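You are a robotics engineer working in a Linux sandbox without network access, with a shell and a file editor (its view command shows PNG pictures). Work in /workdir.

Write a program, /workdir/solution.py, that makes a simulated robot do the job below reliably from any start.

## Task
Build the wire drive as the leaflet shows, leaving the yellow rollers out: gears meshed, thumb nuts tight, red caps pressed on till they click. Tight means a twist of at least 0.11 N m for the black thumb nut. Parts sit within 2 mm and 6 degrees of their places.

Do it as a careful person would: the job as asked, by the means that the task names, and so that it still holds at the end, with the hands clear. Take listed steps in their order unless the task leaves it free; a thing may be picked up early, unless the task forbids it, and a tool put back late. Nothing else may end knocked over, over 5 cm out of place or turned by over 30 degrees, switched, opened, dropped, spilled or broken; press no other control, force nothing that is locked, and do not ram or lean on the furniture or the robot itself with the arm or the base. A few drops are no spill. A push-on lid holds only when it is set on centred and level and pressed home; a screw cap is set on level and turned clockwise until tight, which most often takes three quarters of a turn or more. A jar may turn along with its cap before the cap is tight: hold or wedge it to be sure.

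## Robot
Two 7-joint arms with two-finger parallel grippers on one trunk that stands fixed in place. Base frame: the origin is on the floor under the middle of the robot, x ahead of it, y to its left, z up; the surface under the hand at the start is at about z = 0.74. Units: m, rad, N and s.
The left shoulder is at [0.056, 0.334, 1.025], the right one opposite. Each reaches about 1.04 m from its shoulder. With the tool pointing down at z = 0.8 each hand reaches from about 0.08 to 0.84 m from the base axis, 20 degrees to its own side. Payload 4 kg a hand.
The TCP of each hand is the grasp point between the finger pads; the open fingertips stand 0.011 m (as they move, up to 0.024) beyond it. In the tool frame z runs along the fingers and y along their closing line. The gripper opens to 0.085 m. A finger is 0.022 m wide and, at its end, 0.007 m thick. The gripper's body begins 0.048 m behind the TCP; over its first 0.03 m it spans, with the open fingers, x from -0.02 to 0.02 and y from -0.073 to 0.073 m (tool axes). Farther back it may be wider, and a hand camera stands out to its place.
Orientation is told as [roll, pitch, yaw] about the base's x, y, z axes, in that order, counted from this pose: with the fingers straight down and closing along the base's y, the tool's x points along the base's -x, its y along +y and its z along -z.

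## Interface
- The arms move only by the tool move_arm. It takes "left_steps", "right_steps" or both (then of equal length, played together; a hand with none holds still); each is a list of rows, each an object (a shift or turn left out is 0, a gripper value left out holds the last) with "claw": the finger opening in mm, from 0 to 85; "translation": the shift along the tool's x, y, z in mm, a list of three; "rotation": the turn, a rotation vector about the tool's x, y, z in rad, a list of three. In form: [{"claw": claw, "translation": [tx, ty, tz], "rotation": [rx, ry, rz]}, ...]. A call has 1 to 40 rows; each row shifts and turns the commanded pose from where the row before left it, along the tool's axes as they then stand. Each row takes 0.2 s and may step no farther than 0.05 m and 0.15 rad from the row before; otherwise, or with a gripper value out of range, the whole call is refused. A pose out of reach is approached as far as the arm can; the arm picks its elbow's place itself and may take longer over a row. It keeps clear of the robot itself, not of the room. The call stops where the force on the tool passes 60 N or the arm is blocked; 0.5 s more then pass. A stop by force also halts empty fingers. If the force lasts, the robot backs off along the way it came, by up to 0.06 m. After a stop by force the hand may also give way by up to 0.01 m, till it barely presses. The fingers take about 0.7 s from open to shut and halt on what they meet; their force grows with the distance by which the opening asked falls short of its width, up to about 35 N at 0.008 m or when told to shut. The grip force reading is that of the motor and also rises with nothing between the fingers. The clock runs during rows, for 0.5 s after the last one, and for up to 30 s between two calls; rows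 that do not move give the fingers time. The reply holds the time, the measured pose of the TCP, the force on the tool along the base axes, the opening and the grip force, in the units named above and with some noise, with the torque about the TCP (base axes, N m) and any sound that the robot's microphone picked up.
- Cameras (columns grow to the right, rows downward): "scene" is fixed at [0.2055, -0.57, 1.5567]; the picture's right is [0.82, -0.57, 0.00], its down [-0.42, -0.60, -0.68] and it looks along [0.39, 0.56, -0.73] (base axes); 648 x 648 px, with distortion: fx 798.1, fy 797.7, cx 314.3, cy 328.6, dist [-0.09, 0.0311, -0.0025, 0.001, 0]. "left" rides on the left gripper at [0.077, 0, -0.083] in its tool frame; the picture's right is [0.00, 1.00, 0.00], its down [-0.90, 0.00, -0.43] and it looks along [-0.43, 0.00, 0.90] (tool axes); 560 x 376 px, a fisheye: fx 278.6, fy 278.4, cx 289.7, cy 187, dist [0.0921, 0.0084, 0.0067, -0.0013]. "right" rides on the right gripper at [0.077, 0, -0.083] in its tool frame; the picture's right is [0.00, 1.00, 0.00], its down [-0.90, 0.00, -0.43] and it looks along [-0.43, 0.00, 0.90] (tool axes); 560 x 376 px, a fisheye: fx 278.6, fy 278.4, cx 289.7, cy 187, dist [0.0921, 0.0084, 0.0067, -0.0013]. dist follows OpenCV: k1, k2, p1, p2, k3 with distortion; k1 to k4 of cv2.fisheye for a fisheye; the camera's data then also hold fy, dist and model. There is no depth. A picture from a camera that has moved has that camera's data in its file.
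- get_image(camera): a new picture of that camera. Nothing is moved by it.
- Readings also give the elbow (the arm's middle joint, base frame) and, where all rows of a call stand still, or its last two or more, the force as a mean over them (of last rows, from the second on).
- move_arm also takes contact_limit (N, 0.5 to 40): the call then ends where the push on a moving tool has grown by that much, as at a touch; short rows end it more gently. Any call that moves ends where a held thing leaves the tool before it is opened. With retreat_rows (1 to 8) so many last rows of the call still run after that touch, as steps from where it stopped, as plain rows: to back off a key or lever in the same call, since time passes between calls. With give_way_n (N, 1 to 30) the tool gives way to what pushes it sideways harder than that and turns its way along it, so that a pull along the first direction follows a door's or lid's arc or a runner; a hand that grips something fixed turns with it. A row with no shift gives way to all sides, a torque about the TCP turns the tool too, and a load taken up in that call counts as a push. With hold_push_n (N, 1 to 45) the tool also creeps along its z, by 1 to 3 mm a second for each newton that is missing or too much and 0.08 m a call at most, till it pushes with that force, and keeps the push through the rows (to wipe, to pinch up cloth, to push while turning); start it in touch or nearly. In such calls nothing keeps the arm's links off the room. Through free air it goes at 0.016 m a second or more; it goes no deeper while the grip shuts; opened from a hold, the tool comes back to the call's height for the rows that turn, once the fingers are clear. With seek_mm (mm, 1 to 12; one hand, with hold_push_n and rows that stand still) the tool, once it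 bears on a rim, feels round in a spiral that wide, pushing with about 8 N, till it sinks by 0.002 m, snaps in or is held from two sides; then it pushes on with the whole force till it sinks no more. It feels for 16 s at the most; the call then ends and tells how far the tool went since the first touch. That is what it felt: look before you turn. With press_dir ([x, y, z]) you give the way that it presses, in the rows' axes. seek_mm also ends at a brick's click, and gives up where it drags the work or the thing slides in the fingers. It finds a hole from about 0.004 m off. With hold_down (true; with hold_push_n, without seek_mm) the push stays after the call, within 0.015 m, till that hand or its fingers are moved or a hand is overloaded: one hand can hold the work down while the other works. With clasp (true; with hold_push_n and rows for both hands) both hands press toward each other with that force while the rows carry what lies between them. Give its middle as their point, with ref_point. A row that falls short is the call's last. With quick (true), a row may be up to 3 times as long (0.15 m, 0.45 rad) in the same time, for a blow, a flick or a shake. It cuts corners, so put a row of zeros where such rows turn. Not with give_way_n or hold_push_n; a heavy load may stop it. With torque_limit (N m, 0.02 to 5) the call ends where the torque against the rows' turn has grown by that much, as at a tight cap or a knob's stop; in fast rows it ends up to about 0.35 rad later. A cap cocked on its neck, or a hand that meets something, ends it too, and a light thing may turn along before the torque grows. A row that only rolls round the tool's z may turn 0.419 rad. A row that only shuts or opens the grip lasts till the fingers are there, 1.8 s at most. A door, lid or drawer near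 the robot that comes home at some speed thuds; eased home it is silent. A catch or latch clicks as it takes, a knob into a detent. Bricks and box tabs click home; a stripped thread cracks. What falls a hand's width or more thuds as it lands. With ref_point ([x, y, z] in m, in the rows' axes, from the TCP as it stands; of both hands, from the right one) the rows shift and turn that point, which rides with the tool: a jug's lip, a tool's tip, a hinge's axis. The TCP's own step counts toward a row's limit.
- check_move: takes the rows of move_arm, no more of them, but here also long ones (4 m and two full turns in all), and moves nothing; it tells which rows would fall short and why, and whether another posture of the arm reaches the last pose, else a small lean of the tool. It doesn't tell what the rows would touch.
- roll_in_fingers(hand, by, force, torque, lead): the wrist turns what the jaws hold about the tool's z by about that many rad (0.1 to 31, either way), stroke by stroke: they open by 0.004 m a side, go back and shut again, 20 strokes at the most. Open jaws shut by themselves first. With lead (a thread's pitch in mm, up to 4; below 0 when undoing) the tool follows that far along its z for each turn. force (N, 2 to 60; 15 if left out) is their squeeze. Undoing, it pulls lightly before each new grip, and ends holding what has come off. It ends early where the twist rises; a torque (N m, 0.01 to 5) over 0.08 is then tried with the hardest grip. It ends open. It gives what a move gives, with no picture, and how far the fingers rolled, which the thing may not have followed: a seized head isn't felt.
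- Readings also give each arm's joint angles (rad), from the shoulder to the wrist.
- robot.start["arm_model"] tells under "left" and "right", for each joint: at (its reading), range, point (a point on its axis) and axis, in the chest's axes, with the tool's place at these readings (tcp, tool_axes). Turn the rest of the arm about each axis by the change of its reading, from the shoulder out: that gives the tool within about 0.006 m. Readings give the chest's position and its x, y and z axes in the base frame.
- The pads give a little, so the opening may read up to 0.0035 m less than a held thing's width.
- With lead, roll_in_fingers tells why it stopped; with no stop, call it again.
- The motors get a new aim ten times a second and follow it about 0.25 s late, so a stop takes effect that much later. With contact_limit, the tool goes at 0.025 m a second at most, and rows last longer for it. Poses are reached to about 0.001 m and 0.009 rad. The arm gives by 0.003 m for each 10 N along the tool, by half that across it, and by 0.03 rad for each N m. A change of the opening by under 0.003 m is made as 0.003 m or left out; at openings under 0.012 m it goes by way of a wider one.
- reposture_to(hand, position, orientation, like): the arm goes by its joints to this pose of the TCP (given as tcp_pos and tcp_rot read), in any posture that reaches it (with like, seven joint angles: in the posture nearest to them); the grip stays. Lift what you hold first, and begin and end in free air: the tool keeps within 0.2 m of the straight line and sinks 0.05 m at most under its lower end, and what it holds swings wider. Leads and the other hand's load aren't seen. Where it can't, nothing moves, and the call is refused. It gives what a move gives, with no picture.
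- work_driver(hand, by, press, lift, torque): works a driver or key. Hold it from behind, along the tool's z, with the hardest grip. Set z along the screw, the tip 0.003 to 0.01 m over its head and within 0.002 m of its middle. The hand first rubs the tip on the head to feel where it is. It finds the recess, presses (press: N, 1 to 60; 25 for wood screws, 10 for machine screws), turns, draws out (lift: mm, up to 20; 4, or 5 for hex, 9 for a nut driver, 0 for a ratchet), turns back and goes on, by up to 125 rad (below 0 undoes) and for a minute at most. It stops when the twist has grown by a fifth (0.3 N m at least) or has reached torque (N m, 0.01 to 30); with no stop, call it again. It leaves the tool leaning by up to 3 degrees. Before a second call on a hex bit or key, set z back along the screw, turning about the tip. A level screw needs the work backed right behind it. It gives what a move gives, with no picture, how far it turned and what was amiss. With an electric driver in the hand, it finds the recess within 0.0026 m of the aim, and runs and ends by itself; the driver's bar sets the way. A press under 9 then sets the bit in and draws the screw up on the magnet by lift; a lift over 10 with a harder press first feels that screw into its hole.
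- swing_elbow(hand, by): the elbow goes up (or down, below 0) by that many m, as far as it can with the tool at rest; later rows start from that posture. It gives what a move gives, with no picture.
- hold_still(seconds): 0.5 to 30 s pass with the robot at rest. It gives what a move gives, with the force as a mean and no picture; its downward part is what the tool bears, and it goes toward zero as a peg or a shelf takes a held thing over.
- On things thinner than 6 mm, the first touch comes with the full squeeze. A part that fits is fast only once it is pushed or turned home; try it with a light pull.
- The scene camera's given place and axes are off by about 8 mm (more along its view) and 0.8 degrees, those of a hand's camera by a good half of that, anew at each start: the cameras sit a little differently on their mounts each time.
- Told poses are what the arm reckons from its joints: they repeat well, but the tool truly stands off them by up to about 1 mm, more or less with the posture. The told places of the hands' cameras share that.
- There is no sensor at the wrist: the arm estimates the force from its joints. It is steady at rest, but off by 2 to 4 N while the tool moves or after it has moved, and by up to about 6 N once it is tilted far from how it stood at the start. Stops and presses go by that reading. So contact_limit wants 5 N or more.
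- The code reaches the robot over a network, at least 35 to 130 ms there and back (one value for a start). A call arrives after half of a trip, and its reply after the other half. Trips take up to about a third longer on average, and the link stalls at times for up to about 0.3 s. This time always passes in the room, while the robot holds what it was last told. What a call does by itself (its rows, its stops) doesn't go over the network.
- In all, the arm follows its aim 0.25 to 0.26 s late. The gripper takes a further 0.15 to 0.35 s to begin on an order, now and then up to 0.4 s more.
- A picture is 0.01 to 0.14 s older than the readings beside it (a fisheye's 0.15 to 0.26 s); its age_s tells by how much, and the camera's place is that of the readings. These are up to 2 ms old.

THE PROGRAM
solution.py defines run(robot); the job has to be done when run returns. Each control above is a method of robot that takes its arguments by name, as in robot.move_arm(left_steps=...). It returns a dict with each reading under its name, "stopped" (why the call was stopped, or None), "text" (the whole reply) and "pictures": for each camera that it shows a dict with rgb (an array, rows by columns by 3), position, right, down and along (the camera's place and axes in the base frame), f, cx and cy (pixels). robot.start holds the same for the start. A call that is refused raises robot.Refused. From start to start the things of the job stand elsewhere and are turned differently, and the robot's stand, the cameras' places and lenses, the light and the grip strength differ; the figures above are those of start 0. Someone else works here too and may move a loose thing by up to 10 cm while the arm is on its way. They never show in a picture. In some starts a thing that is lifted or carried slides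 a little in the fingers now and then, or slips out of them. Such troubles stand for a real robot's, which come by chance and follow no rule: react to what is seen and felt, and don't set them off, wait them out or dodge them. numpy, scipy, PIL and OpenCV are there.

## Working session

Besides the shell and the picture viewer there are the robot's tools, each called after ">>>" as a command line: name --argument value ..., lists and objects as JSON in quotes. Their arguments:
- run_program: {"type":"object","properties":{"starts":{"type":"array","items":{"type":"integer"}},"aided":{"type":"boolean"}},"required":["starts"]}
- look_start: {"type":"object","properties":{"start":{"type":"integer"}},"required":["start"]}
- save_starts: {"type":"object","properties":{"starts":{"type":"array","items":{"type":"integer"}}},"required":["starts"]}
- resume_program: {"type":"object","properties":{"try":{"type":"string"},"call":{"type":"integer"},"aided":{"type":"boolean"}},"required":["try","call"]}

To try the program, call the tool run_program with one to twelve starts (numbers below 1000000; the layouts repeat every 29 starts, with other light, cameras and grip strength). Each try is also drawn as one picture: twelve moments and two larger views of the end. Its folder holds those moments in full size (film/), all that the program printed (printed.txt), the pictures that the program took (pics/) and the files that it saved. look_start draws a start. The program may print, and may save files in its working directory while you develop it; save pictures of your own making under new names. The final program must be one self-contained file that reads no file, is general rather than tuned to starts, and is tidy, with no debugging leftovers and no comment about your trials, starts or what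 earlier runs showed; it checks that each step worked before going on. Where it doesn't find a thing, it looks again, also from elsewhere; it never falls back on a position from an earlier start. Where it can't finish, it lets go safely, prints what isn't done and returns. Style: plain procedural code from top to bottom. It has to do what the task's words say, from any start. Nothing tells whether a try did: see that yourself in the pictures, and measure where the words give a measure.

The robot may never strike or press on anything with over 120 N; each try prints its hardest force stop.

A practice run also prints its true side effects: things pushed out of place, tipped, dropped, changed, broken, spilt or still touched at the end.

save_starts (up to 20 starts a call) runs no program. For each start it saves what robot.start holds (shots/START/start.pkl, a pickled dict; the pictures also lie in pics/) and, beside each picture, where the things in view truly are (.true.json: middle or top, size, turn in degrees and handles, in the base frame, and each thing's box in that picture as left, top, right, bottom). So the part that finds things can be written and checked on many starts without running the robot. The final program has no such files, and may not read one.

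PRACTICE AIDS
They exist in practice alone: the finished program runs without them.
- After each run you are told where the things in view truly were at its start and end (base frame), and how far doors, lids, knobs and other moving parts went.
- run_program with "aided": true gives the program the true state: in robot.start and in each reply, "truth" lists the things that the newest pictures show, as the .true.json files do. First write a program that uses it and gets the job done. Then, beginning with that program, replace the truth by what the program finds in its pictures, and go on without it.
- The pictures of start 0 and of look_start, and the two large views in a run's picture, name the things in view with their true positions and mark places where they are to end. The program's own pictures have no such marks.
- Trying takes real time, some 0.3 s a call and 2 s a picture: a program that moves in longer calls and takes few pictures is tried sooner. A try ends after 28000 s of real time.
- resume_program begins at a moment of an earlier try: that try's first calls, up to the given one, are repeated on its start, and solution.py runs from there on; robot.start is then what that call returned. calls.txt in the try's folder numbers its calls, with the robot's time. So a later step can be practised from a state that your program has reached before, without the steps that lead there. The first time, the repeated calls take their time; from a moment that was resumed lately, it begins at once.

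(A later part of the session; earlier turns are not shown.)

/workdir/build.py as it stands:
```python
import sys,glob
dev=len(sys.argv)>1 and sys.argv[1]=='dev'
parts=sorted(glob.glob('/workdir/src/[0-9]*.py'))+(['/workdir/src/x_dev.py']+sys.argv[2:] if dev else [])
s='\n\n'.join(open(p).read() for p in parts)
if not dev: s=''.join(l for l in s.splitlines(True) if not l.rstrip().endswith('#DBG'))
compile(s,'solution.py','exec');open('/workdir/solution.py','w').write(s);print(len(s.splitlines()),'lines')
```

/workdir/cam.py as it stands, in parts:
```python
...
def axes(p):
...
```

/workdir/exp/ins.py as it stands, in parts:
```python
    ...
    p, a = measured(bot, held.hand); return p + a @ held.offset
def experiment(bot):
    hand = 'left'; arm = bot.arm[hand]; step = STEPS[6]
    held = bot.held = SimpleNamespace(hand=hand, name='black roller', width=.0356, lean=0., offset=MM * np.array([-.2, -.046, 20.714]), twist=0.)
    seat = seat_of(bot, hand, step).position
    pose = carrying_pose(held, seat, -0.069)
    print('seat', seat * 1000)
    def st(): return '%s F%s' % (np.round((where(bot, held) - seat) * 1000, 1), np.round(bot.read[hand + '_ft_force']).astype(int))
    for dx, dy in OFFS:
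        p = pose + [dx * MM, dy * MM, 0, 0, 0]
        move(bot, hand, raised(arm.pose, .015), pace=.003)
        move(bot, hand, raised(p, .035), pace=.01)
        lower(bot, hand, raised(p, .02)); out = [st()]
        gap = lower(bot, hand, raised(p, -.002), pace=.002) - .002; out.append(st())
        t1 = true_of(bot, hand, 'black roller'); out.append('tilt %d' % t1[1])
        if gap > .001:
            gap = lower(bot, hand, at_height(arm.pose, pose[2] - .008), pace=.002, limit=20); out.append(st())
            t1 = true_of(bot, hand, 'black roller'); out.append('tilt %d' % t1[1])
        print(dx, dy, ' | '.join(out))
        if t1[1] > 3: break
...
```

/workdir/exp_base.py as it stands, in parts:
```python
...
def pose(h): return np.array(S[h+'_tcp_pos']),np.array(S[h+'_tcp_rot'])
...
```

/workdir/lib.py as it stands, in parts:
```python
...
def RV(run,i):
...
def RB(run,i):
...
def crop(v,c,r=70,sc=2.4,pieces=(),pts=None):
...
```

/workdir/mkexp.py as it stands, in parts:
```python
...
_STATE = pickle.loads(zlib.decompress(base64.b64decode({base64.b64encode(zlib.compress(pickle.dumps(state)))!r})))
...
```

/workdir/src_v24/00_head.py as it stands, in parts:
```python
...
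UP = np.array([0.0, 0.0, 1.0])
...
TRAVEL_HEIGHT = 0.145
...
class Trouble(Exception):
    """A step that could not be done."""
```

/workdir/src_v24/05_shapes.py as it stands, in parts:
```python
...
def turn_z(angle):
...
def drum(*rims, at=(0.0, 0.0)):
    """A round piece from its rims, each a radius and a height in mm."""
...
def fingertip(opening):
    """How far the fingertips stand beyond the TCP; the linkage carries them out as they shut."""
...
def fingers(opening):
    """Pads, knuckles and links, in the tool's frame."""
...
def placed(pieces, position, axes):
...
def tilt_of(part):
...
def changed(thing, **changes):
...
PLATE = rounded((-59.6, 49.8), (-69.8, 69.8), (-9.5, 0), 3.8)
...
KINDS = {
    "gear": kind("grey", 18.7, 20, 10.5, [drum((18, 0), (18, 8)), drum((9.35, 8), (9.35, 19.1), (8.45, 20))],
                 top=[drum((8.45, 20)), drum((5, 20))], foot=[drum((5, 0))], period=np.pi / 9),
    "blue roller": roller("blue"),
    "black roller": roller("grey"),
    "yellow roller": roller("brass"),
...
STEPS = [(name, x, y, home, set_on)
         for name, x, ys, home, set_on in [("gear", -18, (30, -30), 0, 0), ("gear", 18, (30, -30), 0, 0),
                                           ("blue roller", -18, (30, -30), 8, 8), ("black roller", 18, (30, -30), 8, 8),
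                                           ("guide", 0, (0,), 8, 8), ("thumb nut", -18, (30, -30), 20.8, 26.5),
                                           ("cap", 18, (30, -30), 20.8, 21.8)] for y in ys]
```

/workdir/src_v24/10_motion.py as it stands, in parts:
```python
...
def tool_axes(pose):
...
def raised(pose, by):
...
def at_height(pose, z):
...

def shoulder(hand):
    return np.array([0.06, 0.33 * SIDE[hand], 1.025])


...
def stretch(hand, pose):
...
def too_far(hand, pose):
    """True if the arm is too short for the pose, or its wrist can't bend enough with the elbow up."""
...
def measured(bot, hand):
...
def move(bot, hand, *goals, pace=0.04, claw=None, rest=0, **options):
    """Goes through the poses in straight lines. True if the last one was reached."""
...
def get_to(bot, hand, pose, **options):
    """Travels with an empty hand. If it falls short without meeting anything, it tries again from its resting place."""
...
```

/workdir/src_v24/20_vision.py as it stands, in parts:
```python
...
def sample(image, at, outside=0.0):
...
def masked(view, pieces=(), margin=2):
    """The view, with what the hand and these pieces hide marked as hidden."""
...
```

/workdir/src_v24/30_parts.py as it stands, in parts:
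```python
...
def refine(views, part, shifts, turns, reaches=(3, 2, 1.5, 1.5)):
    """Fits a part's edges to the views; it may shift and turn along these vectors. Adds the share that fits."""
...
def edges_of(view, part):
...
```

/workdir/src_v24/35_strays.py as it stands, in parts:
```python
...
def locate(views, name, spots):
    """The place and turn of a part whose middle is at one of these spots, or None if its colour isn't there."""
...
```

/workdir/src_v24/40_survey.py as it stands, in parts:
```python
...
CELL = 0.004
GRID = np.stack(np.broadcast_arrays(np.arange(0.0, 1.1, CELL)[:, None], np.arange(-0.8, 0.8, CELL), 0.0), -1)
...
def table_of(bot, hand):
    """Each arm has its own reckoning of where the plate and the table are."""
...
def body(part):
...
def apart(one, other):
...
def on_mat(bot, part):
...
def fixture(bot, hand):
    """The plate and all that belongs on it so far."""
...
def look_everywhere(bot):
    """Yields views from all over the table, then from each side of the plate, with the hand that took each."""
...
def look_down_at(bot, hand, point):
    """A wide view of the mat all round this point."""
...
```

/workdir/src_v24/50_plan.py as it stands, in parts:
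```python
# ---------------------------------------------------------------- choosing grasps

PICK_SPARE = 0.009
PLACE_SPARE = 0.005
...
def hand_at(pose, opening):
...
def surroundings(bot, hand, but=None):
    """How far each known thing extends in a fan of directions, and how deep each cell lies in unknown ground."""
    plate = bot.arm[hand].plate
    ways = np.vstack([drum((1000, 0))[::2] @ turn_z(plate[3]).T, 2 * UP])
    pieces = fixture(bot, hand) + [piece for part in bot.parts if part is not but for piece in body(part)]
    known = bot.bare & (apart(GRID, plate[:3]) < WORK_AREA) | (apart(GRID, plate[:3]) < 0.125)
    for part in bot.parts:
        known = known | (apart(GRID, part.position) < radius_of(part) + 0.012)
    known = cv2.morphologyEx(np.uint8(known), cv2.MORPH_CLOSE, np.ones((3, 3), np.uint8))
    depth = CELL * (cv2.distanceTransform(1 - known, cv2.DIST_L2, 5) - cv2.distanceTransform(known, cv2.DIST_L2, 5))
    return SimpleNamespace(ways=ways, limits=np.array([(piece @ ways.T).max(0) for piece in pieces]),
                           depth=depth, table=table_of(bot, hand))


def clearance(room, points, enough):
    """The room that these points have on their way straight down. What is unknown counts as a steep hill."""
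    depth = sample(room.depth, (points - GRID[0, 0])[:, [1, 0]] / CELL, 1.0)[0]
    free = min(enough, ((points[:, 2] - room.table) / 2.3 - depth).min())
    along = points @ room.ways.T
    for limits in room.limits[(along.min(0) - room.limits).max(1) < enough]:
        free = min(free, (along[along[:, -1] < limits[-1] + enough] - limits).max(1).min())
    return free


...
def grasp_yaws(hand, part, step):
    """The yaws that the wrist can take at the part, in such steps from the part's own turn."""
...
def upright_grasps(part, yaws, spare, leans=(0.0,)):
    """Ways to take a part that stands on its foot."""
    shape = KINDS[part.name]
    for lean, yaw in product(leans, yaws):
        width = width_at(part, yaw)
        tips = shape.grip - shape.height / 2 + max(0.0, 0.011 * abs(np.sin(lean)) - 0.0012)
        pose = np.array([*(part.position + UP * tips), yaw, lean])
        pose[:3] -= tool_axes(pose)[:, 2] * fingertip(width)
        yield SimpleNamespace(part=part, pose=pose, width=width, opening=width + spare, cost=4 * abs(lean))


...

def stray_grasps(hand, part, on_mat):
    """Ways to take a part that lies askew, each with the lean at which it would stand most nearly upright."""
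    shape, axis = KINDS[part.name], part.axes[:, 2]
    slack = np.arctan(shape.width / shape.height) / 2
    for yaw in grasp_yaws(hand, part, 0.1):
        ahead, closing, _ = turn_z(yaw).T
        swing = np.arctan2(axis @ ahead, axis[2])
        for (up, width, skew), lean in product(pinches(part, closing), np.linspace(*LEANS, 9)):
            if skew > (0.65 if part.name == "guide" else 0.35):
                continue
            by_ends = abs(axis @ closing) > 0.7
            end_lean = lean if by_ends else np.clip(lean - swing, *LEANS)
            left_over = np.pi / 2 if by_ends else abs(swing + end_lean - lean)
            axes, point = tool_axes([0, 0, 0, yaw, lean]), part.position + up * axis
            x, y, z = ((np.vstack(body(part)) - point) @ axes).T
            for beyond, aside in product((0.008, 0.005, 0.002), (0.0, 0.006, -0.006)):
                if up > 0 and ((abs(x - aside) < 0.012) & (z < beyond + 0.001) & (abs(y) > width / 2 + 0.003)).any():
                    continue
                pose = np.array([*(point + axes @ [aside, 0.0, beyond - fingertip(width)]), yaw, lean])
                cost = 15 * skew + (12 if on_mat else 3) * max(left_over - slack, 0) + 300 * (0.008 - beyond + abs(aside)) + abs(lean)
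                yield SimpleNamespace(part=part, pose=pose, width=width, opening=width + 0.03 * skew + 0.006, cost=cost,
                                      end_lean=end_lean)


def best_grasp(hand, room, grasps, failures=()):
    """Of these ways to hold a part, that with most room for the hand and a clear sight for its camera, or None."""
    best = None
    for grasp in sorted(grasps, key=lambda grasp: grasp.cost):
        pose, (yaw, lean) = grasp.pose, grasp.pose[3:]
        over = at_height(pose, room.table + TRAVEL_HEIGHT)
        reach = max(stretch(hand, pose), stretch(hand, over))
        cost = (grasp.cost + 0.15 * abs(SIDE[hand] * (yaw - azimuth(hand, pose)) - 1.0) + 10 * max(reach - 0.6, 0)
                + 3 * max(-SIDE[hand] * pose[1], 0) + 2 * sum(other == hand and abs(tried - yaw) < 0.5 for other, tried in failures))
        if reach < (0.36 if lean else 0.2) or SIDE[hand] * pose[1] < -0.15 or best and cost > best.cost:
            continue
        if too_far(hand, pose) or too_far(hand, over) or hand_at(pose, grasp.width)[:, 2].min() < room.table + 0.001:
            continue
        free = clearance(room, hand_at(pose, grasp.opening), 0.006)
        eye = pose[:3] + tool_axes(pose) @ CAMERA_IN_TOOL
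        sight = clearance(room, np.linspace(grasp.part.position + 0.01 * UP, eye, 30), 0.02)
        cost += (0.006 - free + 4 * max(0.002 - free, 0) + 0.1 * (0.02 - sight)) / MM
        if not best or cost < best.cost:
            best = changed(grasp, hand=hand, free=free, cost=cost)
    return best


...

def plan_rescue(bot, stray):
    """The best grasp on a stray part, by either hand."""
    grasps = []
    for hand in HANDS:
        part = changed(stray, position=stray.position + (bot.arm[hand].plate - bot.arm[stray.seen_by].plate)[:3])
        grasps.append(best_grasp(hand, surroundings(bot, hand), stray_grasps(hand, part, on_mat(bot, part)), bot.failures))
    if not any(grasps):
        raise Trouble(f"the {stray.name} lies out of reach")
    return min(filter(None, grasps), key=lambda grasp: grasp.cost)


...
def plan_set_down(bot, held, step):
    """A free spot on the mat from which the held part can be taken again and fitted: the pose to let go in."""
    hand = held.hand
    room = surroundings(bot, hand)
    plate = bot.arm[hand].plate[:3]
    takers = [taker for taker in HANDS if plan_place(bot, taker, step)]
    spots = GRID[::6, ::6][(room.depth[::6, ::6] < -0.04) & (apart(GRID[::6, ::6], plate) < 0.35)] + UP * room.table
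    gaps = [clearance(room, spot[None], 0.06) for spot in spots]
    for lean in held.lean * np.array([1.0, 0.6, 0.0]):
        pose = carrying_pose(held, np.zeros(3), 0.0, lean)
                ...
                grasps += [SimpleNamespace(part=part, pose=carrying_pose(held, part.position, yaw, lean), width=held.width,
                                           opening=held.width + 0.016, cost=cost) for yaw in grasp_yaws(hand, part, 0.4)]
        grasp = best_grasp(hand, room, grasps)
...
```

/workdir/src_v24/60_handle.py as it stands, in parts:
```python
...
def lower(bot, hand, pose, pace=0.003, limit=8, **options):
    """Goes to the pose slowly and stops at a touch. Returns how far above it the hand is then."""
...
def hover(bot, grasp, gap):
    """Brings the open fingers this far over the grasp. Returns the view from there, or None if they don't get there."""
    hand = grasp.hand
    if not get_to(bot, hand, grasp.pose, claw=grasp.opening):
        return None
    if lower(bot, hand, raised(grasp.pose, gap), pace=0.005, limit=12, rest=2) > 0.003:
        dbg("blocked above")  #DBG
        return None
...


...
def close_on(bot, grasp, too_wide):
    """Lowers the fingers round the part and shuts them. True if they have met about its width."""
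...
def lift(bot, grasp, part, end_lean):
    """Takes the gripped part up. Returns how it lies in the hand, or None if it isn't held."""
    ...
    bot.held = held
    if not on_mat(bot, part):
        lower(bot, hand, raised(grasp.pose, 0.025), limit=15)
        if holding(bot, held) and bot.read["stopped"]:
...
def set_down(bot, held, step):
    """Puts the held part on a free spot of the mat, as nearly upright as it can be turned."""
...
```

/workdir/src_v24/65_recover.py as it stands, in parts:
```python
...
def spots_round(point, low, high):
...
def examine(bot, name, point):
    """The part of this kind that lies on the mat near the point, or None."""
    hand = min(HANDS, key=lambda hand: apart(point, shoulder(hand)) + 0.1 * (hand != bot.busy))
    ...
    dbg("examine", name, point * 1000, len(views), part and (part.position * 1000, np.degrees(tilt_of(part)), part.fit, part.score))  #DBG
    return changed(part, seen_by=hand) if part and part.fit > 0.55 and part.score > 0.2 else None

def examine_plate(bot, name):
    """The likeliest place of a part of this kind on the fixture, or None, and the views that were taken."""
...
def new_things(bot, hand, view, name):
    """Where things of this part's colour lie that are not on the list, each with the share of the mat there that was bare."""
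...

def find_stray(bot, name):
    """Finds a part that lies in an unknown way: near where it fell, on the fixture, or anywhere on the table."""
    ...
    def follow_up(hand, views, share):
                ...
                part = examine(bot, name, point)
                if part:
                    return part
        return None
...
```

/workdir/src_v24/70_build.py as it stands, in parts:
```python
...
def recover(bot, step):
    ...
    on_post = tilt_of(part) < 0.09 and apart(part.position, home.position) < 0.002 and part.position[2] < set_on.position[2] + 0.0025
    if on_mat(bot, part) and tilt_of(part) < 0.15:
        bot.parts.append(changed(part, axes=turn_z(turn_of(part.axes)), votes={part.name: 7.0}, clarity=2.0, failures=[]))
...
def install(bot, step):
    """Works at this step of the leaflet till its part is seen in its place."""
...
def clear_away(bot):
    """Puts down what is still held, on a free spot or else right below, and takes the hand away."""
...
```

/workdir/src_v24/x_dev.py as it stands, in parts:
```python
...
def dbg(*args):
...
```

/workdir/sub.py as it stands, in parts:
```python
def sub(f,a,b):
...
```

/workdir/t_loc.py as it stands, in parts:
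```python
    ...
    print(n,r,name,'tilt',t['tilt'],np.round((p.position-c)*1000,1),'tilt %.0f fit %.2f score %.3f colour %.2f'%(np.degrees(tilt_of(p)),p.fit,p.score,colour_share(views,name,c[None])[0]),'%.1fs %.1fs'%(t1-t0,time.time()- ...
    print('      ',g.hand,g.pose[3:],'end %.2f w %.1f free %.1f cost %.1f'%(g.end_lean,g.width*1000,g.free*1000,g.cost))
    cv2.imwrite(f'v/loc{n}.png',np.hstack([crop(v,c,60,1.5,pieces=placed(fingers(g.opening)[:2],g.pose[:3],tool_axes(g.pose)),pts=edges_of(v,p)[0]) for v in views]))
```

```bash
cd /workdir && for r in runs/028_start11 runs/028_start26; do echo "== $r"; grep -E "new thing|examine|FORCED|FOUND" $r/dbg.txt | grep -v "   view" | sed -e "s/np.float[0-9]*(\([-0-9]*\.[0-9]\{0,2\}\)[0-9]*)/\1/g; s/array//g" | cut -c1-150 | tail -28; grep " cal " $r/dbg.txt | cut -c1-100; done; grep -E "new thing|examine|FORCED|FOUND" runs/028_start19/dbg.txt | grep -v "   view" | sed -e "s/np.float[0-9]*(\([-0-9]*\.[0-9]\{0,2\}\)[0-9]*)/\1/g; s/array//g" | cut -c1-150 | awk '$1>770 && $1<1270'
```

```text
== runs/028_start11
 637.6 examine black roller [ 697.363 -133.16   739.771] 5 (([ 701.093, -132.473,  745.029]), 4.05, 0.64, 0.21)
 637.6 FOUND black roller at [177 -72 -41] tilt 4
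 689.5 FORCED ('black roller', 18, -30, 8, 8) 94.257
 694.2 new thing [ 592.214 -107.034  749.771] 0.929
 707.7 examine black roller [ 592.214 -107.034  739.771] 5 (([ 579.473, -107.785,  746.185]), 8.44, 0.47, 0.18)
 730.9 examine plate black roller 5 (([-21.167,  35.254,  22.527]), 39.23, 0.37, 0.19)
 818.8 new thing [585.542 -15.572 749.771] 0.714
 837.8 examine black roller [585.542 -15.572 739.771] 5 (([573.592, -27.304, 755.504]), 52.16, 0.20, 0.05)
 842.7 new thing [ 566.422 -125.059  749.771] 0.655
 861.1 examine black roller [ 566.422 -125.059  739.771] 5 (([ 579.942, -108.252,  745.308]), 3.20, 0.47, 0.17)
 861.1 new thing [589.759 -84.824 749.771] 0.429
 884.6 examine black roller [589.759 -84.824 739.771] 5 (([582.786, -99.708, 754.627]), 50.77, 0.29, 0.12)
 884.6 new thing [749.063 -21.336 749.771] 0.552
 907.5 examine black roller [749.063 -21.336 739.771] 5 (([756.519, -29.535, 749.041]), 72.70, 0.26, 0.10)
 907.5 new thing [749.526 -51.149 749.771] 0.448
 930.8 examine black roller [749.526 -51.149 739.771] 5 (([748.004, -38.315, 758.325]), 62.31, 0.37, 0.10)
 930.8 new thing [200.9    71.496 749.694] 0.690
 960.5 examine black roller [200.9    71.496 739.694] 5 (([190.968,  81.094, 754.893]), 79.54, 0.30, 0.17)
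 960.5 new thing [ 201.943 -174.109  749.694] 0.656
 989.1 examine black roller [ 201.943 -174.109  739.771] 5 (([ 194.39 , -159.034,  755.279]), 89.03, 0.26, 0.16)
 989.1 new thing [ 751.737 -173.438  749.771] 0.407
1011.3 examine black roller [ 751.737 -173.438  739.771] 5 (([ 756.549, -170.429,  760.364]), 88.95, 0.38, 0.09)
1011.3 new thing [ 475.233 -514.572  749.771] 0.621
1033.3 examine black roller [ 475.233 -514.572  739.771] 5 None
1033.3 new thing [ 750.662 -132.95   749.771] 0.345
1055.8 examine black roller [ 750.662 -132.95   739.771] 5 (([ 762.928, -145.699,  759.707]), 82.33, 0.39, 0.09)
1055.8 new thing [ 531.71  -123.296  749.771] 0.148
1079.5 examine black roller [ 531.71  -123.296  739.771] 5 (([ 541.059, -131.888,  760.882]), 41.06, 0.15, 0.03)
  27.9 cal left [525.012 -59.723 785.694   1.578] [-3.754  1.589 -3.061  0.472 -7.851  1.536] 0.805
  63.4 cal right [524.818 -59.579 785.771  -4.358] [ 2.874  3.607 -1.547 -3.099 -0.859 -2.061] 0.836
== runs/028_start26
 126.9 new thing [563.915 -55.465 749.206] 1.000
 144.5 examine gear [563.915 -55.465 739.206] 5 (([571.346, -61.128, 749.667]), 179.48, 0.95, 0.38)
 144.5 FOUND gear at [  -4 -151  -36] tilt 179 (true 180, off 0.5)
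 193.7 new thing [493.726  99.881 750.715] 1.000
 213.5 examine gear [493.726  99.881 739.206] 5 (([491.436,  99.049, 752.008]), 131.47, 0.68, 0.19)
 236.4 examine plate gear 5 (([46.508, 41.032, 22.868]), 85.26, 0.23, 0.11)
 236.4 new thing [467.161 100.748 749.206] 1.000
 277.3 examine gear [467.161 100.748 739.206] 5 (([480.423, 101.134, 761.31 ]), 130.37, 0.27, 0.07)
 287.8 new thing [298.97  158.118 749.206] 1.000
 301.2 examine gear [298.97  158.118 739.206] 5 None
 342.9 new thing [579.104  16.696 750.715] 0.750
 356.5 examine gear [579.104  16.696 740.715] 5 (([568.64 ,  29.039, 759.532]), 80.39, 0.17, 0.02)
 398.9 new thing [848.521 263.131 749.206] 0.893
 417.2 examine gear [848.521 263.131 739.206] 5 (([839.099, 249.416, 759.018]), 95.91, 0.25, 0.05)
 423.7 new thing [619.85  158.07  749.206] 0.577
 442.0 examine gear [619.85  158.07  739.206] 5 None
 442.0 new thing [647.182 115.792 749.206] 0.464
 464.3 examine gear [647.182 115.792 739.206] 5 (([644.222, 110.083, 752.262]), 114.90, 0.25, 0.07)
 464.3 new thing [ 527.358 -364.415  750.715] 0.593
 492.6 examine gear [ 527.358 -364.415  740.715] 5 (([ 530.307, -370.172,  742.815]), 1.19, 0.33, 0.19)
 492.6 new thing [ 633.597 -296.763  750.715] 0.500
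 515.6 examine gear [ 633.597 -296.763  740.715] 5 (([ 627.91 , -305.309,  745.075]), 85.35, 0.27, 0.10)
 515.6 new thing [597.642  26.117 750.715] 0.226
 539.5 examine gear [597.642  26.117 740.715] 5 (([597.822,  30.854, 756.221]), 80.66, 0.11, 0.02)
 539.5 new thing [799.749 105.29  749.206] 0.407
 562.8 examine gear [799.749 105.29  740.715] 5 (([798.278, 107.305, 764.408]), 56.73, 0.26, 0.06)
 562.8 new thing [805.063 133.025 749.206] 0.393
 592.4 examine gear [805.063 133.025 739.206] 5 (([814.219, 141.302, 753.868]), 125.47, 0.37, 0.10)
  27.9 cal left [575.945  90.114 785.206  -3.755] [-3.502 -1.8    2.267 -0.689 -0.085 14.182] 0.872
  63.5 cal right [574.794  89.979 786.715  -8.371] [-2.5    2.511 -1.662  1.754  7.302  4.606] 0.806
 772.0 FORCED ('thumb nut', -18, 30, 20.8, 26.5) 12.648
 777.0 new thing [851.712 125.159 749.599] 1.000
 791.5 examine thumb nut [851.712 125.159 739.599] 5 (([835.863, 109.343, 761.532]), 104.90, 0.19, 0.04)
 791.5 new thing [843.774 143.723 749.599] 1.000
 814.3 examine thumb nut [843.774 143.723 739.599] 5 None
 814.3 new thing [839.251 163.906 749.599] 1.000
 836.3 examine thumb nut [839.251 163.906 739.599] 5 None
 859.4 examine plate thumb nut 5 (([-18.066,  29.611,  39.782]), 0.99, 0.67, 0.41)
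 859.4 FOUND thumb nut at [-18  30  40] tilt 1 (true 0, off 0.6)
1067.6 new thing [701.413 296.865 749.599] 1.000
1082.0 examine thumb nut [701.413 296.865 739.599] 5 None
1082.0 new thing [682.296 311.495 749.599] 1.000
1103.5 examine thumb nut [682.296 311.495 739.599] 5 None
1103.5 new thing [720.621 289.862 749.599] 1.000
1125.7 examine thumb nut [720.621 289.862 739.599] 5 None
1125.7 new thing [657.186 325.867 749.599] 1.000
1147.2 examine thumb nut [657.186 325.867 739.599] 5 (([645.723, 338.909, 764.485]), 9.41, 0.18, 0.07)
1147.2 new thing [202.369  32.924 749.599] 0.724
1170.3 examine thumb nut [202.369  32.924 739.599] 5 (([187.424,  21.203, 742.715]), 80.78, 0.25, 0.13)
1191.9 examine plate thumb nut 5 (([-17.935,  29.715,  34.031]), 0.52, 0.72, 0.43)
1191.9 FOUND thumb nut at [-18  30  34] tilt 1 (true 0, off 0.4)
```

```bash
cd /workdir && cat sub.py && python3 - <<'EOF'
from sub import sub
# ---- motion helper
sub('10_motion.py','''def shoulder(hand):''','''def drawn_back(pose, by):
    """The pose shifted on the level, against the way in which fingers with a positive lean point."""
    return pose + by * np.array([np.cos(pose[3]), np.sin(pose[3]), 0.0, 0.0, 0.0])


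def shoulder(hand):''')
# ---- planning
sub('50_plan.py','''# ---------------------------------------------------------------- choosing grasps
''','''# ---------------------------------------------------------------- choosing grasps
# The hand comes straight down to a grasp, or down in front of it and then in on the level, by the grasp's entry.
''')
sub('50_plan.py','''    ways = np.vstack([drum((1000, 0))[::2] @ turn_z(plate[3]).T, 2 * UP])''','''    ways = np.vstack([-UP, drum((1000, 0))[::2] @ turn_z(plate[3]).T, 2 * UP])''')
sub('50_plan.py','''def clearance(room, points, enough):
    """The room that these points have on their way straight down. What is unknown counts as a steep hill."""
    depth = sample(room.depth, (points - GRID[0, 0])[:, [1, 0]] / CELL, 1.0)[0]
    free = min(enough, ((points[:, 2] - room.table) / 2.3 - depth).min())
    along = points @ room.ways.T
    for limits in room.limits[(along.min(0) - room.limits).max(1) < enough]:
        free = min(free, (along[along[:, -1] < limits[-1] + enough] - limits).max(1).min())
    return free
''','''def clearance(room, points, enough, from_above=True):
    """The room that these points have, also on their way down to there. What is unknown counts as a steep hill."""
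    depth = sample(room.depth, (points - GRID[0, 0])[:, [1, 0]] / CELL, 1.0)[0]
    free = min(enough, ((points[:, 2] - room.table) / 2.3 - depth).min())
    first = 1 if from_above else 0
    along, things = points @ room.ways[first:].T, room.limits[:, first:]
    for limits in things[(along.min(0) - things).max(1) < enough]:
        free = min(free, (along[along[:, -1] < limits[-1] + enough] - limits).max(1).min())
    return free


def tucked_in(bot, hand, part):
    """True if the part lies on the mat under the plate's edge, so that it can't be lifted straight up."""
    plate = bot.arm[hand].plate
    local = (np.vstack(body(part)) - plate[:3]) @ turn_z(plate[3])
    return on_mat(bot, part) and np.maximum(local - PLATE.max(0), PLATE.min(0) - local)[:, :2].max(1).min() < 0.002
''')
sub('50_plan.py','''opening=width + spare, cost=4 * abs(lean))''','''opening=width + spare, entry=0.0, cost=4 * abs(lean))''')
sub('50_plan.py','''def stray_grasps(hand, part, on_mat):
    """Ways to take a part that lies askew, each with the lean at which it would stand most nearly upright."""
    shape, axis = KINDS[part.name], part.axes[:, 2]
    slack = np.arctan(shape.width / shape.height) / 2
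''','''def stray_grasps(bot, hand, part):
    """Ways to take a part that lies askew, each with the lean at which it would stand most nearly upright."""
    shape, axis = KINDS[part.name], part.axes[:, 2]
    slack = np.arctan(shape.width / shape.height) / 2
    low, tucked = on_mat(bot, part), tucked_in(bot, hand, part)
''')
sub('50_plan.py','''            for beyond, aside in product((0.008, 0.005, 0.002), (0.0, 0.006, -0.006)):
''','''            depths = (0.008, 0.005, 0.002) + ((-0.002, -0.005) if by_ends and part.name != "gear" else ())
            for beyond, aside in product(depths, (0.0, 0.005, -0.005, 0.009, -0.009)):
''')
sub('50_plan.py','''                cost = 15 * skew + (12 if on_mat else 3) * max(left_over - slack, 0) + 300 * (0.008 - beyond + abs(aside)) + abs(lean)
                yield SimpleNamespace(part=part, pose=pose, width=width, opening=width + 0.03 * skew + 0.006, cost=cost,
                                      end_lean=end_lean)
''','''                cost = 15 * skew + (12 if low else 3) * max(left_over - slack, 0) + 300 * (0.008 - beyond + abs(aside))
                yield SimpleNamespace(part=part, pose=pose, width=width, opening=width + 0.03 * skew + 0.006,
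                                      entry=np.copysign(0.05, lean) * tucked, cost=cost + abs(lean), end_lean=end_lean)
''')
sub('50_plan.py','''        over = at_height(pose, room.table + TRAVEL_HEIGHT)
        reach = max(stretch(hand, pose), stretch(hand, over))
''','''        front = drawn_back(pose, grasp.entry)
        over = at_height(front, room.table + TRAVEL_HEIGHT)
        reach = max(stretch(hand, front), stretch(hand, over))
''')
sub('50_plan.py','''        if too_far(hand, pose) or too_far(hand, over) or hand_at(pose, grasp.width)[:, 2].min() < room.table + 0.001:
            continue
        free = clearance(room, hand_at(pose, grasp.opening), 0.006)
''','''        if too_far(hand, front) or too_far(hand, over) or hand_at(pose, grasp.width)[:, 2].min() < room.table + 0.001:
            continue
        free = clearance(room, hand_at(front, grasp.opening), 0.006)
        for passed in (pose, (pose + front) / 2) if grasp.entry else ():
            free = min(free, clearance(room, hand_at(passed, grasp.opening), 0.006, from_above=False))
''')
sub('50_plan.py','''stray_grasps(hand, part, on_mat(bot, part)), bot.failures))''','''stray_grasps(bot, hand, part), bot.failures))''')
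sub('50_plan.py','''                                           opening=held.width + 0.016, cost=cost) for yaw''','''                                           opening=held.width + 0.016, entry=0.0, cost=cost) for yaw''')
EOF
cat > t_hard.py <<'EOF'
from lib import *
def case(run,vs,name,mode,c=None):
    bot=RB(run,vs[-1]);bot.failures=[];hand=bot.busy
    plate=bot.arm[hand].plate
    if mode=='mat':
        views=[masked(RV(run,i),fixture(bot,hand)[:1]) for i in vs]
        p=locate(views,name,spots_round(np.array([*c,table_of(bot,hand)]),(-14,-14,4),(15,15,23)))
    else:
        views=[masked(RV(run,i)) for i in vs]
        p=locate(views,name,spots_round(plate[:3]+turn_z(plate[3])@c,(-8,-8,-8),(8,8,8)))
    p.seen_by=hand
    print(name,(p.position-plate[:3])@turn_z(plate[3])*1000,'tilt',np.degrees(tilt_of(p)),p.fit,p.score,'tucked',tucked_in(bot,hand,p))
    ims=[]
    for k in range(3):
        t=time.time();g=plan_rescue(bot,p)
        print('  ',g.hand,g.pose,'entry',g.entry,'end %.2f w %.1f free %.1f cost %.1f'%(g.end_lean,g.width*1000,g.free*1000,g.cost),'rel',(g.pose[:3]+tool_axes(g.pose)[:,2]*fingertip(g.width)-g.part.position)@tool_axes(g.pose)*1000,'%.1fs'%(time.time()-t))
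        bot.failures.append((g.hand,g.pose[3]))
        if k==0: ims=np.hstack([crop(v,p.position,60,1.6,pieces=placed(fingers(g.opening)[:2],g.pose[:3],tool_axes(g.pose)),pts=edges_of(v,p)[0]) for v in views])
    return ims
a=case('028_start19',range(198,203),'cap','plate',np.array([.026,-.004,.012]))
b=case('028_start11',range(103,108),'black roller','mat',[.585,-.107])
cv2.imwrite('v/hard.png',np.vstack([a,b]))
EOF
python3 t_hard.py
```

```text
def sub(f,a,b):
    f='/workdir/src/'+f;s=open(f).read();assert s.count(a)==1,(f,a,s.count(a));open(f,'w').write(s.replace(a,b))
holes -0.062461029690881055 0.0783090591430664
cap [26.53 -4.16 11.7 ] tilt 90.96637195721345 0.7111913357400722 0.3216382 tucked False
   left [ 0.55 -0.05  0.82  1.38  1.  ] entry 0.0 end -0.59 w 23.0 free -4.0 cost 41.2 rel [9. 0. 2.] 8.6s
   left [ 0.55 -0.05  0.82  1.38  1.  ] entry 0.0 end -0.59 w 23.0 free -4.0 cost 43.2 rel [9. 0. 2.] 8.3s
   right [ 0.55 -0.06  0.81 -1.72  0.  ] entry 0.0 end 1.00 w 23.0 free -5.4 cost 44.4 rel [ 5. -0.  8.] 8.2s
black roller [ 54.91 -48.05 -39.38] tilt 9.70461476114677 0.494148244473342 0.18983741 tucked True
   right [ 0.59 -0.12  0.77 -0.96  1.  ] entry 0.05 end 0.87 w 35.6 free 0.6 cost 20.5 rel [9. 0. 2.] 17.3s
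   right [ 0.59 -0.12  0.77 -0.96  1.  ] entry 0.05 end 0.87 w 35.6 free 0.6 cost 22.5 rel [9. 0. 2.] 17.0s
   right [ 0.59 -0.12  0.77 -0.96  1.  ] entry 0.05 end 0.87 w 35.6 free 0.6 cost 24.5 rel [9. 0. 2.] 17.4s
```

```bash
cd /workdir && ls -la exp && cat mkexp.py | head -30; cat exp/under.py | head -40; grep -n "FORCED" runs/028_start19/dbg.txt | tail -1; grep -A6 "FORCED ('cap'" runs/028_start19/dbg.txt | cut -c1-150; grep -A4 "689.5 FORCED" runs/028_start11/dbg.txt | cut -c1-150; grep -n -E "^ *(Call|call)? ?[0-9]+" runs/028_start11/calls.txt | awk 'NR==1||NR==2'; grep -E " (689|691|694)\.[0-9]" runs/028_start11/calls.txt | cut -c1-120
```

```text
total 28
drwxr-xr-x  2 agent agent 4096 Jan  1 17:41 .
drwxr-xr-x 12 agent agent 4096 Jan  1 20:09 ..
-rw-r--r--  1 agent agent 3291 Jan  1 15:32 drops.py
-rw-r--r--  1 agent agent 1824 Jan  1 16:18 force.py
-rw-r--r--  1 agent agent 1649 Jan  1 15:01 ins.py
-rw-r--r--  1 agent agent 1742 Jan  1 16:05 kin.py
-rw-r--r--  1 agent agent  644 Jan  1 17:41 under.py
"""usage: mkexp.py run view_index body.py  -> solution.py that restores the state of that view and runs body(bot)"""
import sys,pickle,glob,os,numpy as np,base64,zlib
run,i,body=sys.argv[1],int(sys.argv[2]),sys.argv[3]
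d=pickle.load(open(f'/workdir/runs/{run}/log.pkl','rb'));l=d['views'][i]
tooth=[float(x.split()[-1]) for x in open(f'/workdir/runs/{run}/dbg.txt') if ' pinion ' in x][-1]
state=dict(cal=d['cal'],bare=d['bare'],built=l['built'],parts=l['parts'],held=l['held'],hand=l['hand'],tooth=np.radians(tooth))
src=f'''
import base64, zlib
_STATE = pickle.loads(zlib.decompress(base64.b64decode({base64.b64encode(zlib.compress(pickle.dumps(state)))!r})))
def _run(robot):
    arms = {{hand: SimpleNamespace(position=np.zeros(3), axes=DOWN, pose=np.zeros(5), plate=_STATE['cal'][hand][0], mount=_STATE['cal'][hand][1]) for hand in HANDS}}
    bot = SimpleNamespace(robot=robot, read=robot.start, arm=arms, table=arms['right'].plate[2] - PLATE_HEIGHT, busy=_STATE['hand'], held=_STATE['held'] and SimpleNamespace(**_STATE['held']),
                          parts=[SimpleNamespace(**p) for p in _STATE['parts']], built=[SimpleNamespace(**p) for p in _STATE['built']], bare=_STATE['bare'], pinion_tooth=_STATE['tooth'])
    dev_start(bot)
    dbg(' pinion', np.degrees(bot.pinion_tooth))
    for hand in HANDS:
        arms[hand].pose[3] = yaw_at(hand, robot.start[hand + '_tcp_pos'], 2.5)
        follow_reading(bot, hand, 1)
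    experiment(bot)
'''+open(body).read()
open('/workdir/exp_tmp.py','w').write(src)
os.system('python3 /workdir/build.py dev /workdir/exp_tmp.py')
def install(bot, step):
    for hand in HANDS:
        room = surroundings(bot, hand)
        for winding in (0.2, 0.7, 1.2, 1.7, 2.2, 3.0, 3.8, 4.4, 5.0):
            for lean in (-1.05, -.9, -.75, -.6, -.45):
                pose = view_pose(hand, bot.arm[hand].plate[:3] - .03 * UP, winding, lean, 0.23)
                if stretch(hand, pose) > 0.3 and clearance(room, hand_at(pose, 0.085), 0.02) > 0.012:
                    if get_to(bot, hand, pose, claw=.085):
                        lower(bot, hand, pose, pace=.005, rest=2)
                        dbg('low', pose); look(bot, hand)
                    break
    raise Trouble('done')
465:1583.1 FORCED ('cap', 18, 30, 20.8, 21.8) 20.378
1583.1 FORCED ('cap', 18, 30, 20.8, 21.8) 20.378
1588.2    view 197 call 640 ['look_down_at', 'look_from'] [0.599, 0.684, 0.087, 1.29, -0.059, 1.169, 0.119]
1594.6    view 198 call 642 ['views_round', 'look_from'] [0.497, 0.429, -0.211, 1.99, 0.855, 0.396, 1.957]
1597.5    view 199 call 644 ['views_round', 'look_from'] [0.843, 0.7, 0.005, 1.445, 0.545, 1.133, 1.161]
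1600.6    view 200 call 646 ['views_round', 'look_from'] [0.721, 1.079, 0.164, 0.649, 0.117, 1.848, 0.565]
1603.5    view 201 call 648 ['views_round', 'look_from'] [0.456, 1.133, 0.171, 0.527, -0.309, 1.967, -0.333]
1606.4    view 202 call 650 ['views_round', 'look_from'] [0.377, 0.77, 0.293, 1.325, -0.681, 1.353, -0.929]
 689.5 FORCED ('black roller', 18, -30, 8, 8) 94.257
 694.2    view 102 call 365 ['look_down_at', 'look_from'] [0.23, 0.801, -0.356, 1.108, 0.271, 1.276, 2.641]
 694.2 new thing [ 592.214 -107.034  749.771] 0.929
 696.3    view 103 call 367 ['views_round', 'look_from'] [0.386, 0.527, -0.178, 1.888, 0.843, 0.386, 1.984]
 699.1    view 104 call 369 ['views_round', 'look_from'] [0.716, 0.803, 0.052, 1.3, 0.501, 1.15, 1.227]
1:1 2.1 s reposture_to
2:2 4.3 s reposture_to
361 689.5 s move_arm
364 694.2 s move_arm
365 694.3 s get_image
```

View /workdir/v/hard.png

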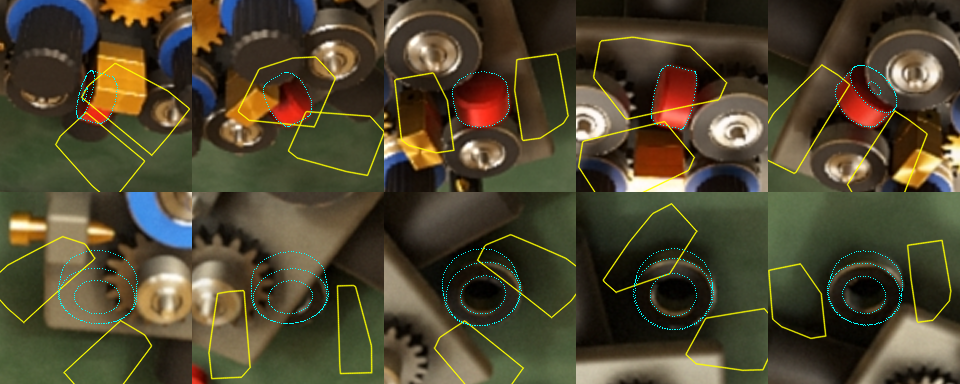

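```bash
cd /workdir && python3 - <<'EOF'
from sub import sub
sub('50_plan.py','''def best_grasp(hand, room, grasps, failures=()):''','''def drags(bot, hand, part):
    """Ways to set the shut fingertips on top of a part and to draw it, by the entry, to where it has more room."""
    room, points = surroundings(bot, hand), np.vstack(body(part))
    tops = points[points[:, 2] > points[:, 2].max() - 0.0005]
    for yaw, sense in product(grasp_yaws(hand, part, 0.2), (1, -1)):
        way = sense * turn_z(yaw)[:, 0]
        gain = sum(clearance(room, part.position[None] + far * way, 0.03) for far in (0.01, 0.02, 0.03))
        rim = tops.mean(0) + way * ((tops - tops.mean(0)) @ way).max()
        for overlap in (0.016, 0.01, 0.005):
            pose = np.array([*(rim + (0.011 - overlap) * way + UP * fingertip(0.0)), yaw, 0.0])
            yield SimpleNamespace(part=part, pose=pose, width=0.0, opening=0.0, entry=0.02 * sense, cost=-(gain + overlap) / 0.003)


def best_grasp(hand, room, grasps, failures=()):''')
sub('50_plan.py','''def plan_rescue(bot, stray):
    """The best grasp on a stray part, by either hand."""''','''def plan_rescue(bot, stray, ways):
    """The best of these ways to get at a stray part, by either hand, or None."""''')
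sub('50_plan.py','''stray_grasps(bot, hand, part), bot.failures))
    if not any(grasps):
        raise Trouble(f"the {stray.name} lies out of reach")
    return min(filter(None, grasps), key=lambda grasp: grasp.cost)''','''ways(bot, hand, part), bot.failures))
    return min(filter(None, grasps), key=lambda grasp: grasp.cost, default=None)''')
sub('60_handle.py','''    """Brings the open fingers this far over the grasp. Returns the view from there, or None if they don't get there."""
    hand = grasp.hand
    if not get_to(bot, hand, grasp.pose, claw=grasp.opening):
        return None
    if lower(bot, hand, raised(grasp.pose, gap), pace=0.005, limit=12, rest=2) > 0.003:''','''    """Brings the fingers this far over the way in. Returns the view from there, or None if they don't get there."""
    hand, front = grasp.hand, drawn_back(grasp.pose, grasp.entry)
    if not get_to(bot, hand, front, claw=grasp.opening):
        return None
    if lower(bot, hand, raised(front, gap), pace=0.005, limit=12, rest=2) > 0.003:''')
sub('60_handle.py','''    hand = grasp.hand
    lower(bot, hand, at_height(grasp.pose, bot.arm[hand].pose[2] - 0.003))
    gap = lower(bot, hand, grasp.pose)
    dbg("down err", (measured(bot, hand)[0] - grasp.pose[:3]) * 1000)  #DBG
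    if gap > 0.0015:''','''    hand, front = grasp.hand, drawn_back(grasp.pose, grasp.entry)
    lower(bot, hand, at_height(front, bot.arm[hand].pose[2] - 0.003))
    gap = lower(bot, hand, front)
    dbg("down err", (measured(bot, hand)[0] - front[:3]) * 1000)  #DBG
    if gap > 0.0015 or grasp.entry and not move(bot, hand, grasp.pose, pace=0.003, contact_limit=10):''')
sub('60_handle.py','''    if not on_mat(bot, part):
        lower(bot, hand, raised(grasp.pose, 0.025), limit=15)''','''    if grasp.entry or not on_mat(bot, part):
        lower(bot, hand, raised(drawn_back(grasp.pose, grasp.entry), 0.005 if grasp.entry else 0.025), limit=15)''')
s=open('src/65_recover.py').read()
a=s.index('def find_stray');
s=s[:a]+'''def sightings(bot, name):
    """Yields what looks most like the stray part: near where it fell, on the fixture, and then all over the table."""
    things, tried = [], []

    def follow_up(hand, views, share):
        things.extend(thing for view in views for thing in new_things(bot, hand, view, name))
        for point, was_bare in sorted(things, key=lambda thing: apart(thing[0], bot.stray) - thing[1]):
            if was_bare >= share and len(tried) < 18 and all(apart(point, other) > 0.02 for other in tried):
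                tried.append(point)
                dbg("new thing", point * 1000, was_bare)  #DBG
                yield examine(bot, name, point)

    yield from follow_up(bot.busy, [look_down_at(bot, bot.busy, bot.stray)], 0.7)
    hand = bot.busy
    on_plate, views = examine_plate(bot, name)
    yield on_plate
    yield from follow_up(hand, views, 0.7)
    for hand, view in look_everywhere(bot):
        yield from follow_up(hand, [view], 0.7)
    yield from follow_up(hand, [], 0.0)


def is_sure(bot, part):
    return part.fit > 0.55 and part.score > (0.16 if on_mat(bot, part) else 0.27)


def find_stray(bot, name):
    """Finds a part that lies in an unknown way. If no sighting is sure, it takes the likeliest."""
    likely = []
    for part in filter(None, sightings(bot, name)):
        if is_sure(bot, part):
            return part
        if part.fit > 0.42 and part.score > 0.15:
            likely.append(part)
    if not likely:
        raise Trouble(f"no {name} was found")
    return max(likely, key=lambda part: part.fit + part.score)


def draw_clear(bot, drag):
    """Presses lightly on a part that is hemmed in, and draws it along."""
    hand, arm = drag.hand, bot.arm[drag.hand]
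    dbg("DRAG", hand, drag.pose, "entry", drag.entry, "free", drag.free * 1000, "cost", drag.cost)  #DBG
    if hover(bot, drag, 0.005) and move(bot, hand, raised(drag.pose, 0.005), pace=0.003, contact_limit=10):
        gap = lower(bot, hand, raised(drag.pose, -0.003), pace=0.001, limit=6)
        dbg("drag touch", gap * 1000 - 3, bot.read[hand + "_ft_force"])  #DBG
        lower(bot, hand, drawn_back(raised(arm.pose, -0.001), drag.entry), pace=0.002, limit=15)
        dbg("dragged", (measured(bot, hand)[0] - drag.pose[:3]) * 1000, bot.read[hand + "_ft_force"])  #DBG


def take_stray(bot, grasp):
    """Grips and lifts a stray part. Returns how it lies in the hand, or None if it isn't held."""
    hand, part = grasp.hand, grasp.part
    dbg("RESCUE", hand, grasp.pose, "entry", grasp.entry, "end", grasp.end_lean, "width", grasp.width, "free", grasp.free * 1000, "cost", grasp.cost)  #DBG
    view = hover(bot, grasp, 0.04)
    if not view:
        return None
    if not grasp.entry:
        part = refine([masked(view)], part, 0.0007 * np.eye(3), 0.02 * np.eye(3))
        dbg("hover", (part.position - grasp.part.position) * 1000, part.fit)  #DBG
        grasp.pose[:3] += part.position - grasp.part.position
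    gripped = part.fit > 0.3 and close_on(bot, grasp, grasp.opening - grasp.width - 0.003)
    dbg("held", bot.read[hand + "_grip_width"])  #DBG
    held = lift(bot, grasp, part, grasp.end_lean) if gripped else None
    if not held and grasp.entry:
        move(bot, hand, at_height(drawn_back(grasp.pose, grasp.entry), bot.arm[hand].pose[2]), pace=0.005)
    return held


def rescue(bot, stray, step):
    """Sets a stray part down on the mat, turned toward upright. Where grasps fail or have no room, it is drawn clear."""
    grasp, turn = plan_rescue(bot, stray, stray_grasps), len(bot.failures) % 3
    hemmed_in = not grasp or turn == 2 or turn == 0 and grasp.free < -0.001
    drag = plan_rescue(bot, stray, drags) if hemmed_in else None
    if drag and drag.free > -0.001:
        bot.failures.append((drag.hand, drag.pose[3]))
        return draw_clear(bot, drag)
    if not grasp:
        raise Trouble(f"the {stray.name} lies out of reach")
    bot.failures.append((grasp.hand, grasp.pose[3]))
    held = take_stray(bot, grasp)
    if held:
        bot.failures.clear()
        set_down(bot, held, step)
'''
open('src/65_recover.py','w').write(s)
sub('65_recover.py','''    """The part of this kind that lies on the mat near the point, or None."""''','''    """The likeliest place of a part of this kind on the mat near the point, or None."""''')
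sub('65_recover.py','''    return changed(part, seen_by=hand) if part and part.fit > 0.55 and part.score > 0.2 else None''','''    return changed(part, seen_by=hand) if part else None''')
sub('70_build.py','''        if part:
            take_off_list''','''        if part and is_sure(bot, part):
            take_off_list''')
sub('70_build.py','''    if on_mat(bot, part) and tilt_of(part) < 0.15:''','''    if on_mat(bot, part) and tilt_of(part) < 0.15 and not tucked_in(bot, hand, part):''')
EOF
sed -i 's/g=plan_rescue(bot,p)/g=plan_rescue(bot,p,[drags,drags,stray_grasps][k])/; s/.end %.2f w %.1f free %.1f cost %.1f.%(g.end_lean,/"w %.1f free %.1f cost %.1f"%(/' t_hard.py; python3 t_hard.py
python3 - <<'EOF'
s=open('/workdir/mkexp.py').read()
s=s.replace("mount=_STATE['cal'][hand][1]) for hand","mount=_STATE['cal'][hand][1], parked=False) for hand").replace("pinion_tooth=_STATE['tooth'])","pinion_tooth=_STATE['tooth'],\n                          stray=None, fast=False, failures=[])")
open('/workdir/mkexp.py','w').write(s)
open('/workdir/exp/rec.py','w').write('''
def experiment(bot):
    bot.held = None
    bot.stray = bot.arm[bot.busy].plate[:3].copy()
    try:
        install(bot, STEPS[len(bot.built)])
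        print('installed')
    except Trouble as t: print(t)
    clear_away(bot)
''')
EOF
```

```text
holes -0.062461029690881055 0.0783090591430664
cap [26.53 -4.16 11.7 ] tilt 90.96637195721345 0.7111913357400722 0.3216382 tucked False
   right [ 0.55 -0.07  0.83 -2.92  0.  ] entry -0.02 w 0.0 free 6.0 cost -24.5 rel [ -1.65   1.74 -11.48] 0.2s
   right [ 0.55 -0.07  0.83  0.08  0.  ] entry 0.02 w 0.0 free 6.0 cost -23.9 rel [  2.19  -1.82 -11.48] 0.2s
   left [ 0.55 -0.05  0.82  1.38  1.  ] entry 0.0 w 23.0 free -4.0 cost 41.2 rel [9. 0. 2.] 8.9s
black roller [ 54.91 -48.05 -39.38] tilt 9.70461476114677 0.494148244473342 0.18983741 tucked True
   right [ 0.57 -0.1   0.78 -3.26  0.  ] entry -0.02 w 0.0 free -6.2 cost 20.4 rel [-11.24  -2.07  -8.63] 1.8s
   left [ 0.57 -0.1   0.78  3.34  0.  ] entry -0.02 w 0.0 free -6.2 cost 21.8 rel [-13.41  -6.56  -8.63] 1.9s
   right [ 0.59 -0.12  0.77 -0.96  1.  ] entry 0.05 w 35.6 free 0.6 cost 20.5 rel [9. 0. 2.] 17.3s
```

```bash
cd /workdir && python3 -c "
from sub import sub
sub('50_plan.py','points[:, 2].max() - 0.0005]','points[:, 2].max() - 0.001]')" && sed -n '636,641p' runs/028_start19/calls.txt; sed -n '360,365p' runs/028_start11/calls.txt; python3 mkexp.py 028_start19 197 exp/rec.py
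```

```text
636 1583.1 s move_arm
637 1585.8 s hold_still
638 1586.5 s move_arm
639 1588.2 s move_arm
640 1588.2 s get_image
641 1594.6 s move_arm
360 687.9 s move_arm
361 689.5 s move_arm
362 692.1 s hold_still
363 693.0 s move_arm
364 694.2 s move_arm
365 694.3 s get_image
1790 lines
```

>>> resume_program --try "028_start19" --call 640

```text
start 19: the program ran to its end; ended at 1883 s after 133 calls; force stops 0; side effects: none; picture: runs/029_start19/film.png
truly, at the start (base frame, m): drive gear middle [0.674, 0.028, 0.75], turned 170.0 degrees; grooved blue roller middle [0.686, -0.189, 0.746], turned -167.0 degrees; drive gear middle [0.679, 0.139, 0.75], turned 161.0 degrees; grooved blue roller middle [0.544, 0.066, 0.746], turned 53.0 degrees; drive gear middle [0.53, 0.185, 0.75], turned 80.0 degrees; plain black roller middle [0.437, -0.229, 0.746], turned -55.0 degrees; drive gear middle [0.405, -0.125, 0.75], turned 163.0 degrees; plain black roller middle [0.407, -0.052, 0.746], turned 107.0 degrees; brass wire guide middle [0.583, 0.208, 0.754], turned 73.0 degrees; black thumb nut middle [0.635, -0.067, 0.753], turned 115.0 degrees; red axle cap middle [0.654, -0.289, 0.746], turned -71.0 degrees; black thumb nut middle [0.381, 0.263, 0.753], turned -143.0 degrees; red axle cap middle [0.563, -0.204, 0.746], turned 102.0 degrees; grooved yellow roller middle [0.475, -0.32, 0.746], turned -90.0 degrees; grooved yellow roller middle [0.543, -0.32, 0.746], turned -90.0 degrees; copper contact tip middle [0.5, -0.63, 0.927], turned -90.0 degrees
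truly, at the end (base frame, m): drive gear middle [0.543, -0.09, 0.796], turned 161.0 degrees; grooved blue roller middle [0.507, -0.09, 0.8], turned -126.0 degrees; drive gear middle [0.543, -0.03, 0.796], turned 108.0 degrees; grooved blue roller middle [0.507, -0.029, 0.8], turned 27.0 degrees; drive gear middle [0.507, -0.09, 0.796], turned 31.0 degrees; plain black roller middle [0.543, -0.029, 0.8], turned 6.0 degrees; drive gear middle [0.507, -0.03, 0.796], turned 65.0 degrees; plain black roller middle [0.543, -0.089, 0.8], turned 141.0 degrees; brass wire guide middle [0.525, -0.06, 0.808], turned 90.0 degrees; black thumb nut middle [0.507, -0.09, 0.82], turned 39.0 degrees; red axle cap middle [0.654, -0.289, 0.746], turned -71.0 degrees; black thumb nut middle [0.507, -0.03, 0.82], turned -174.0 degrees; red axle cap middle [0.543, -0.03, 0.813], turned -33.0 degrees; grooved yellow roller middle [0.475, -0.32, 0.746], turned -90.0 degrees; silver nozzle middle [0.5, -0.63, 0.897], turned -90.0 degrees; burnt insulator middle [0.48, -0.52, 0.746], turned -90.0 degrees
installed
real 1875 s, clock 1883, pictures 39
```

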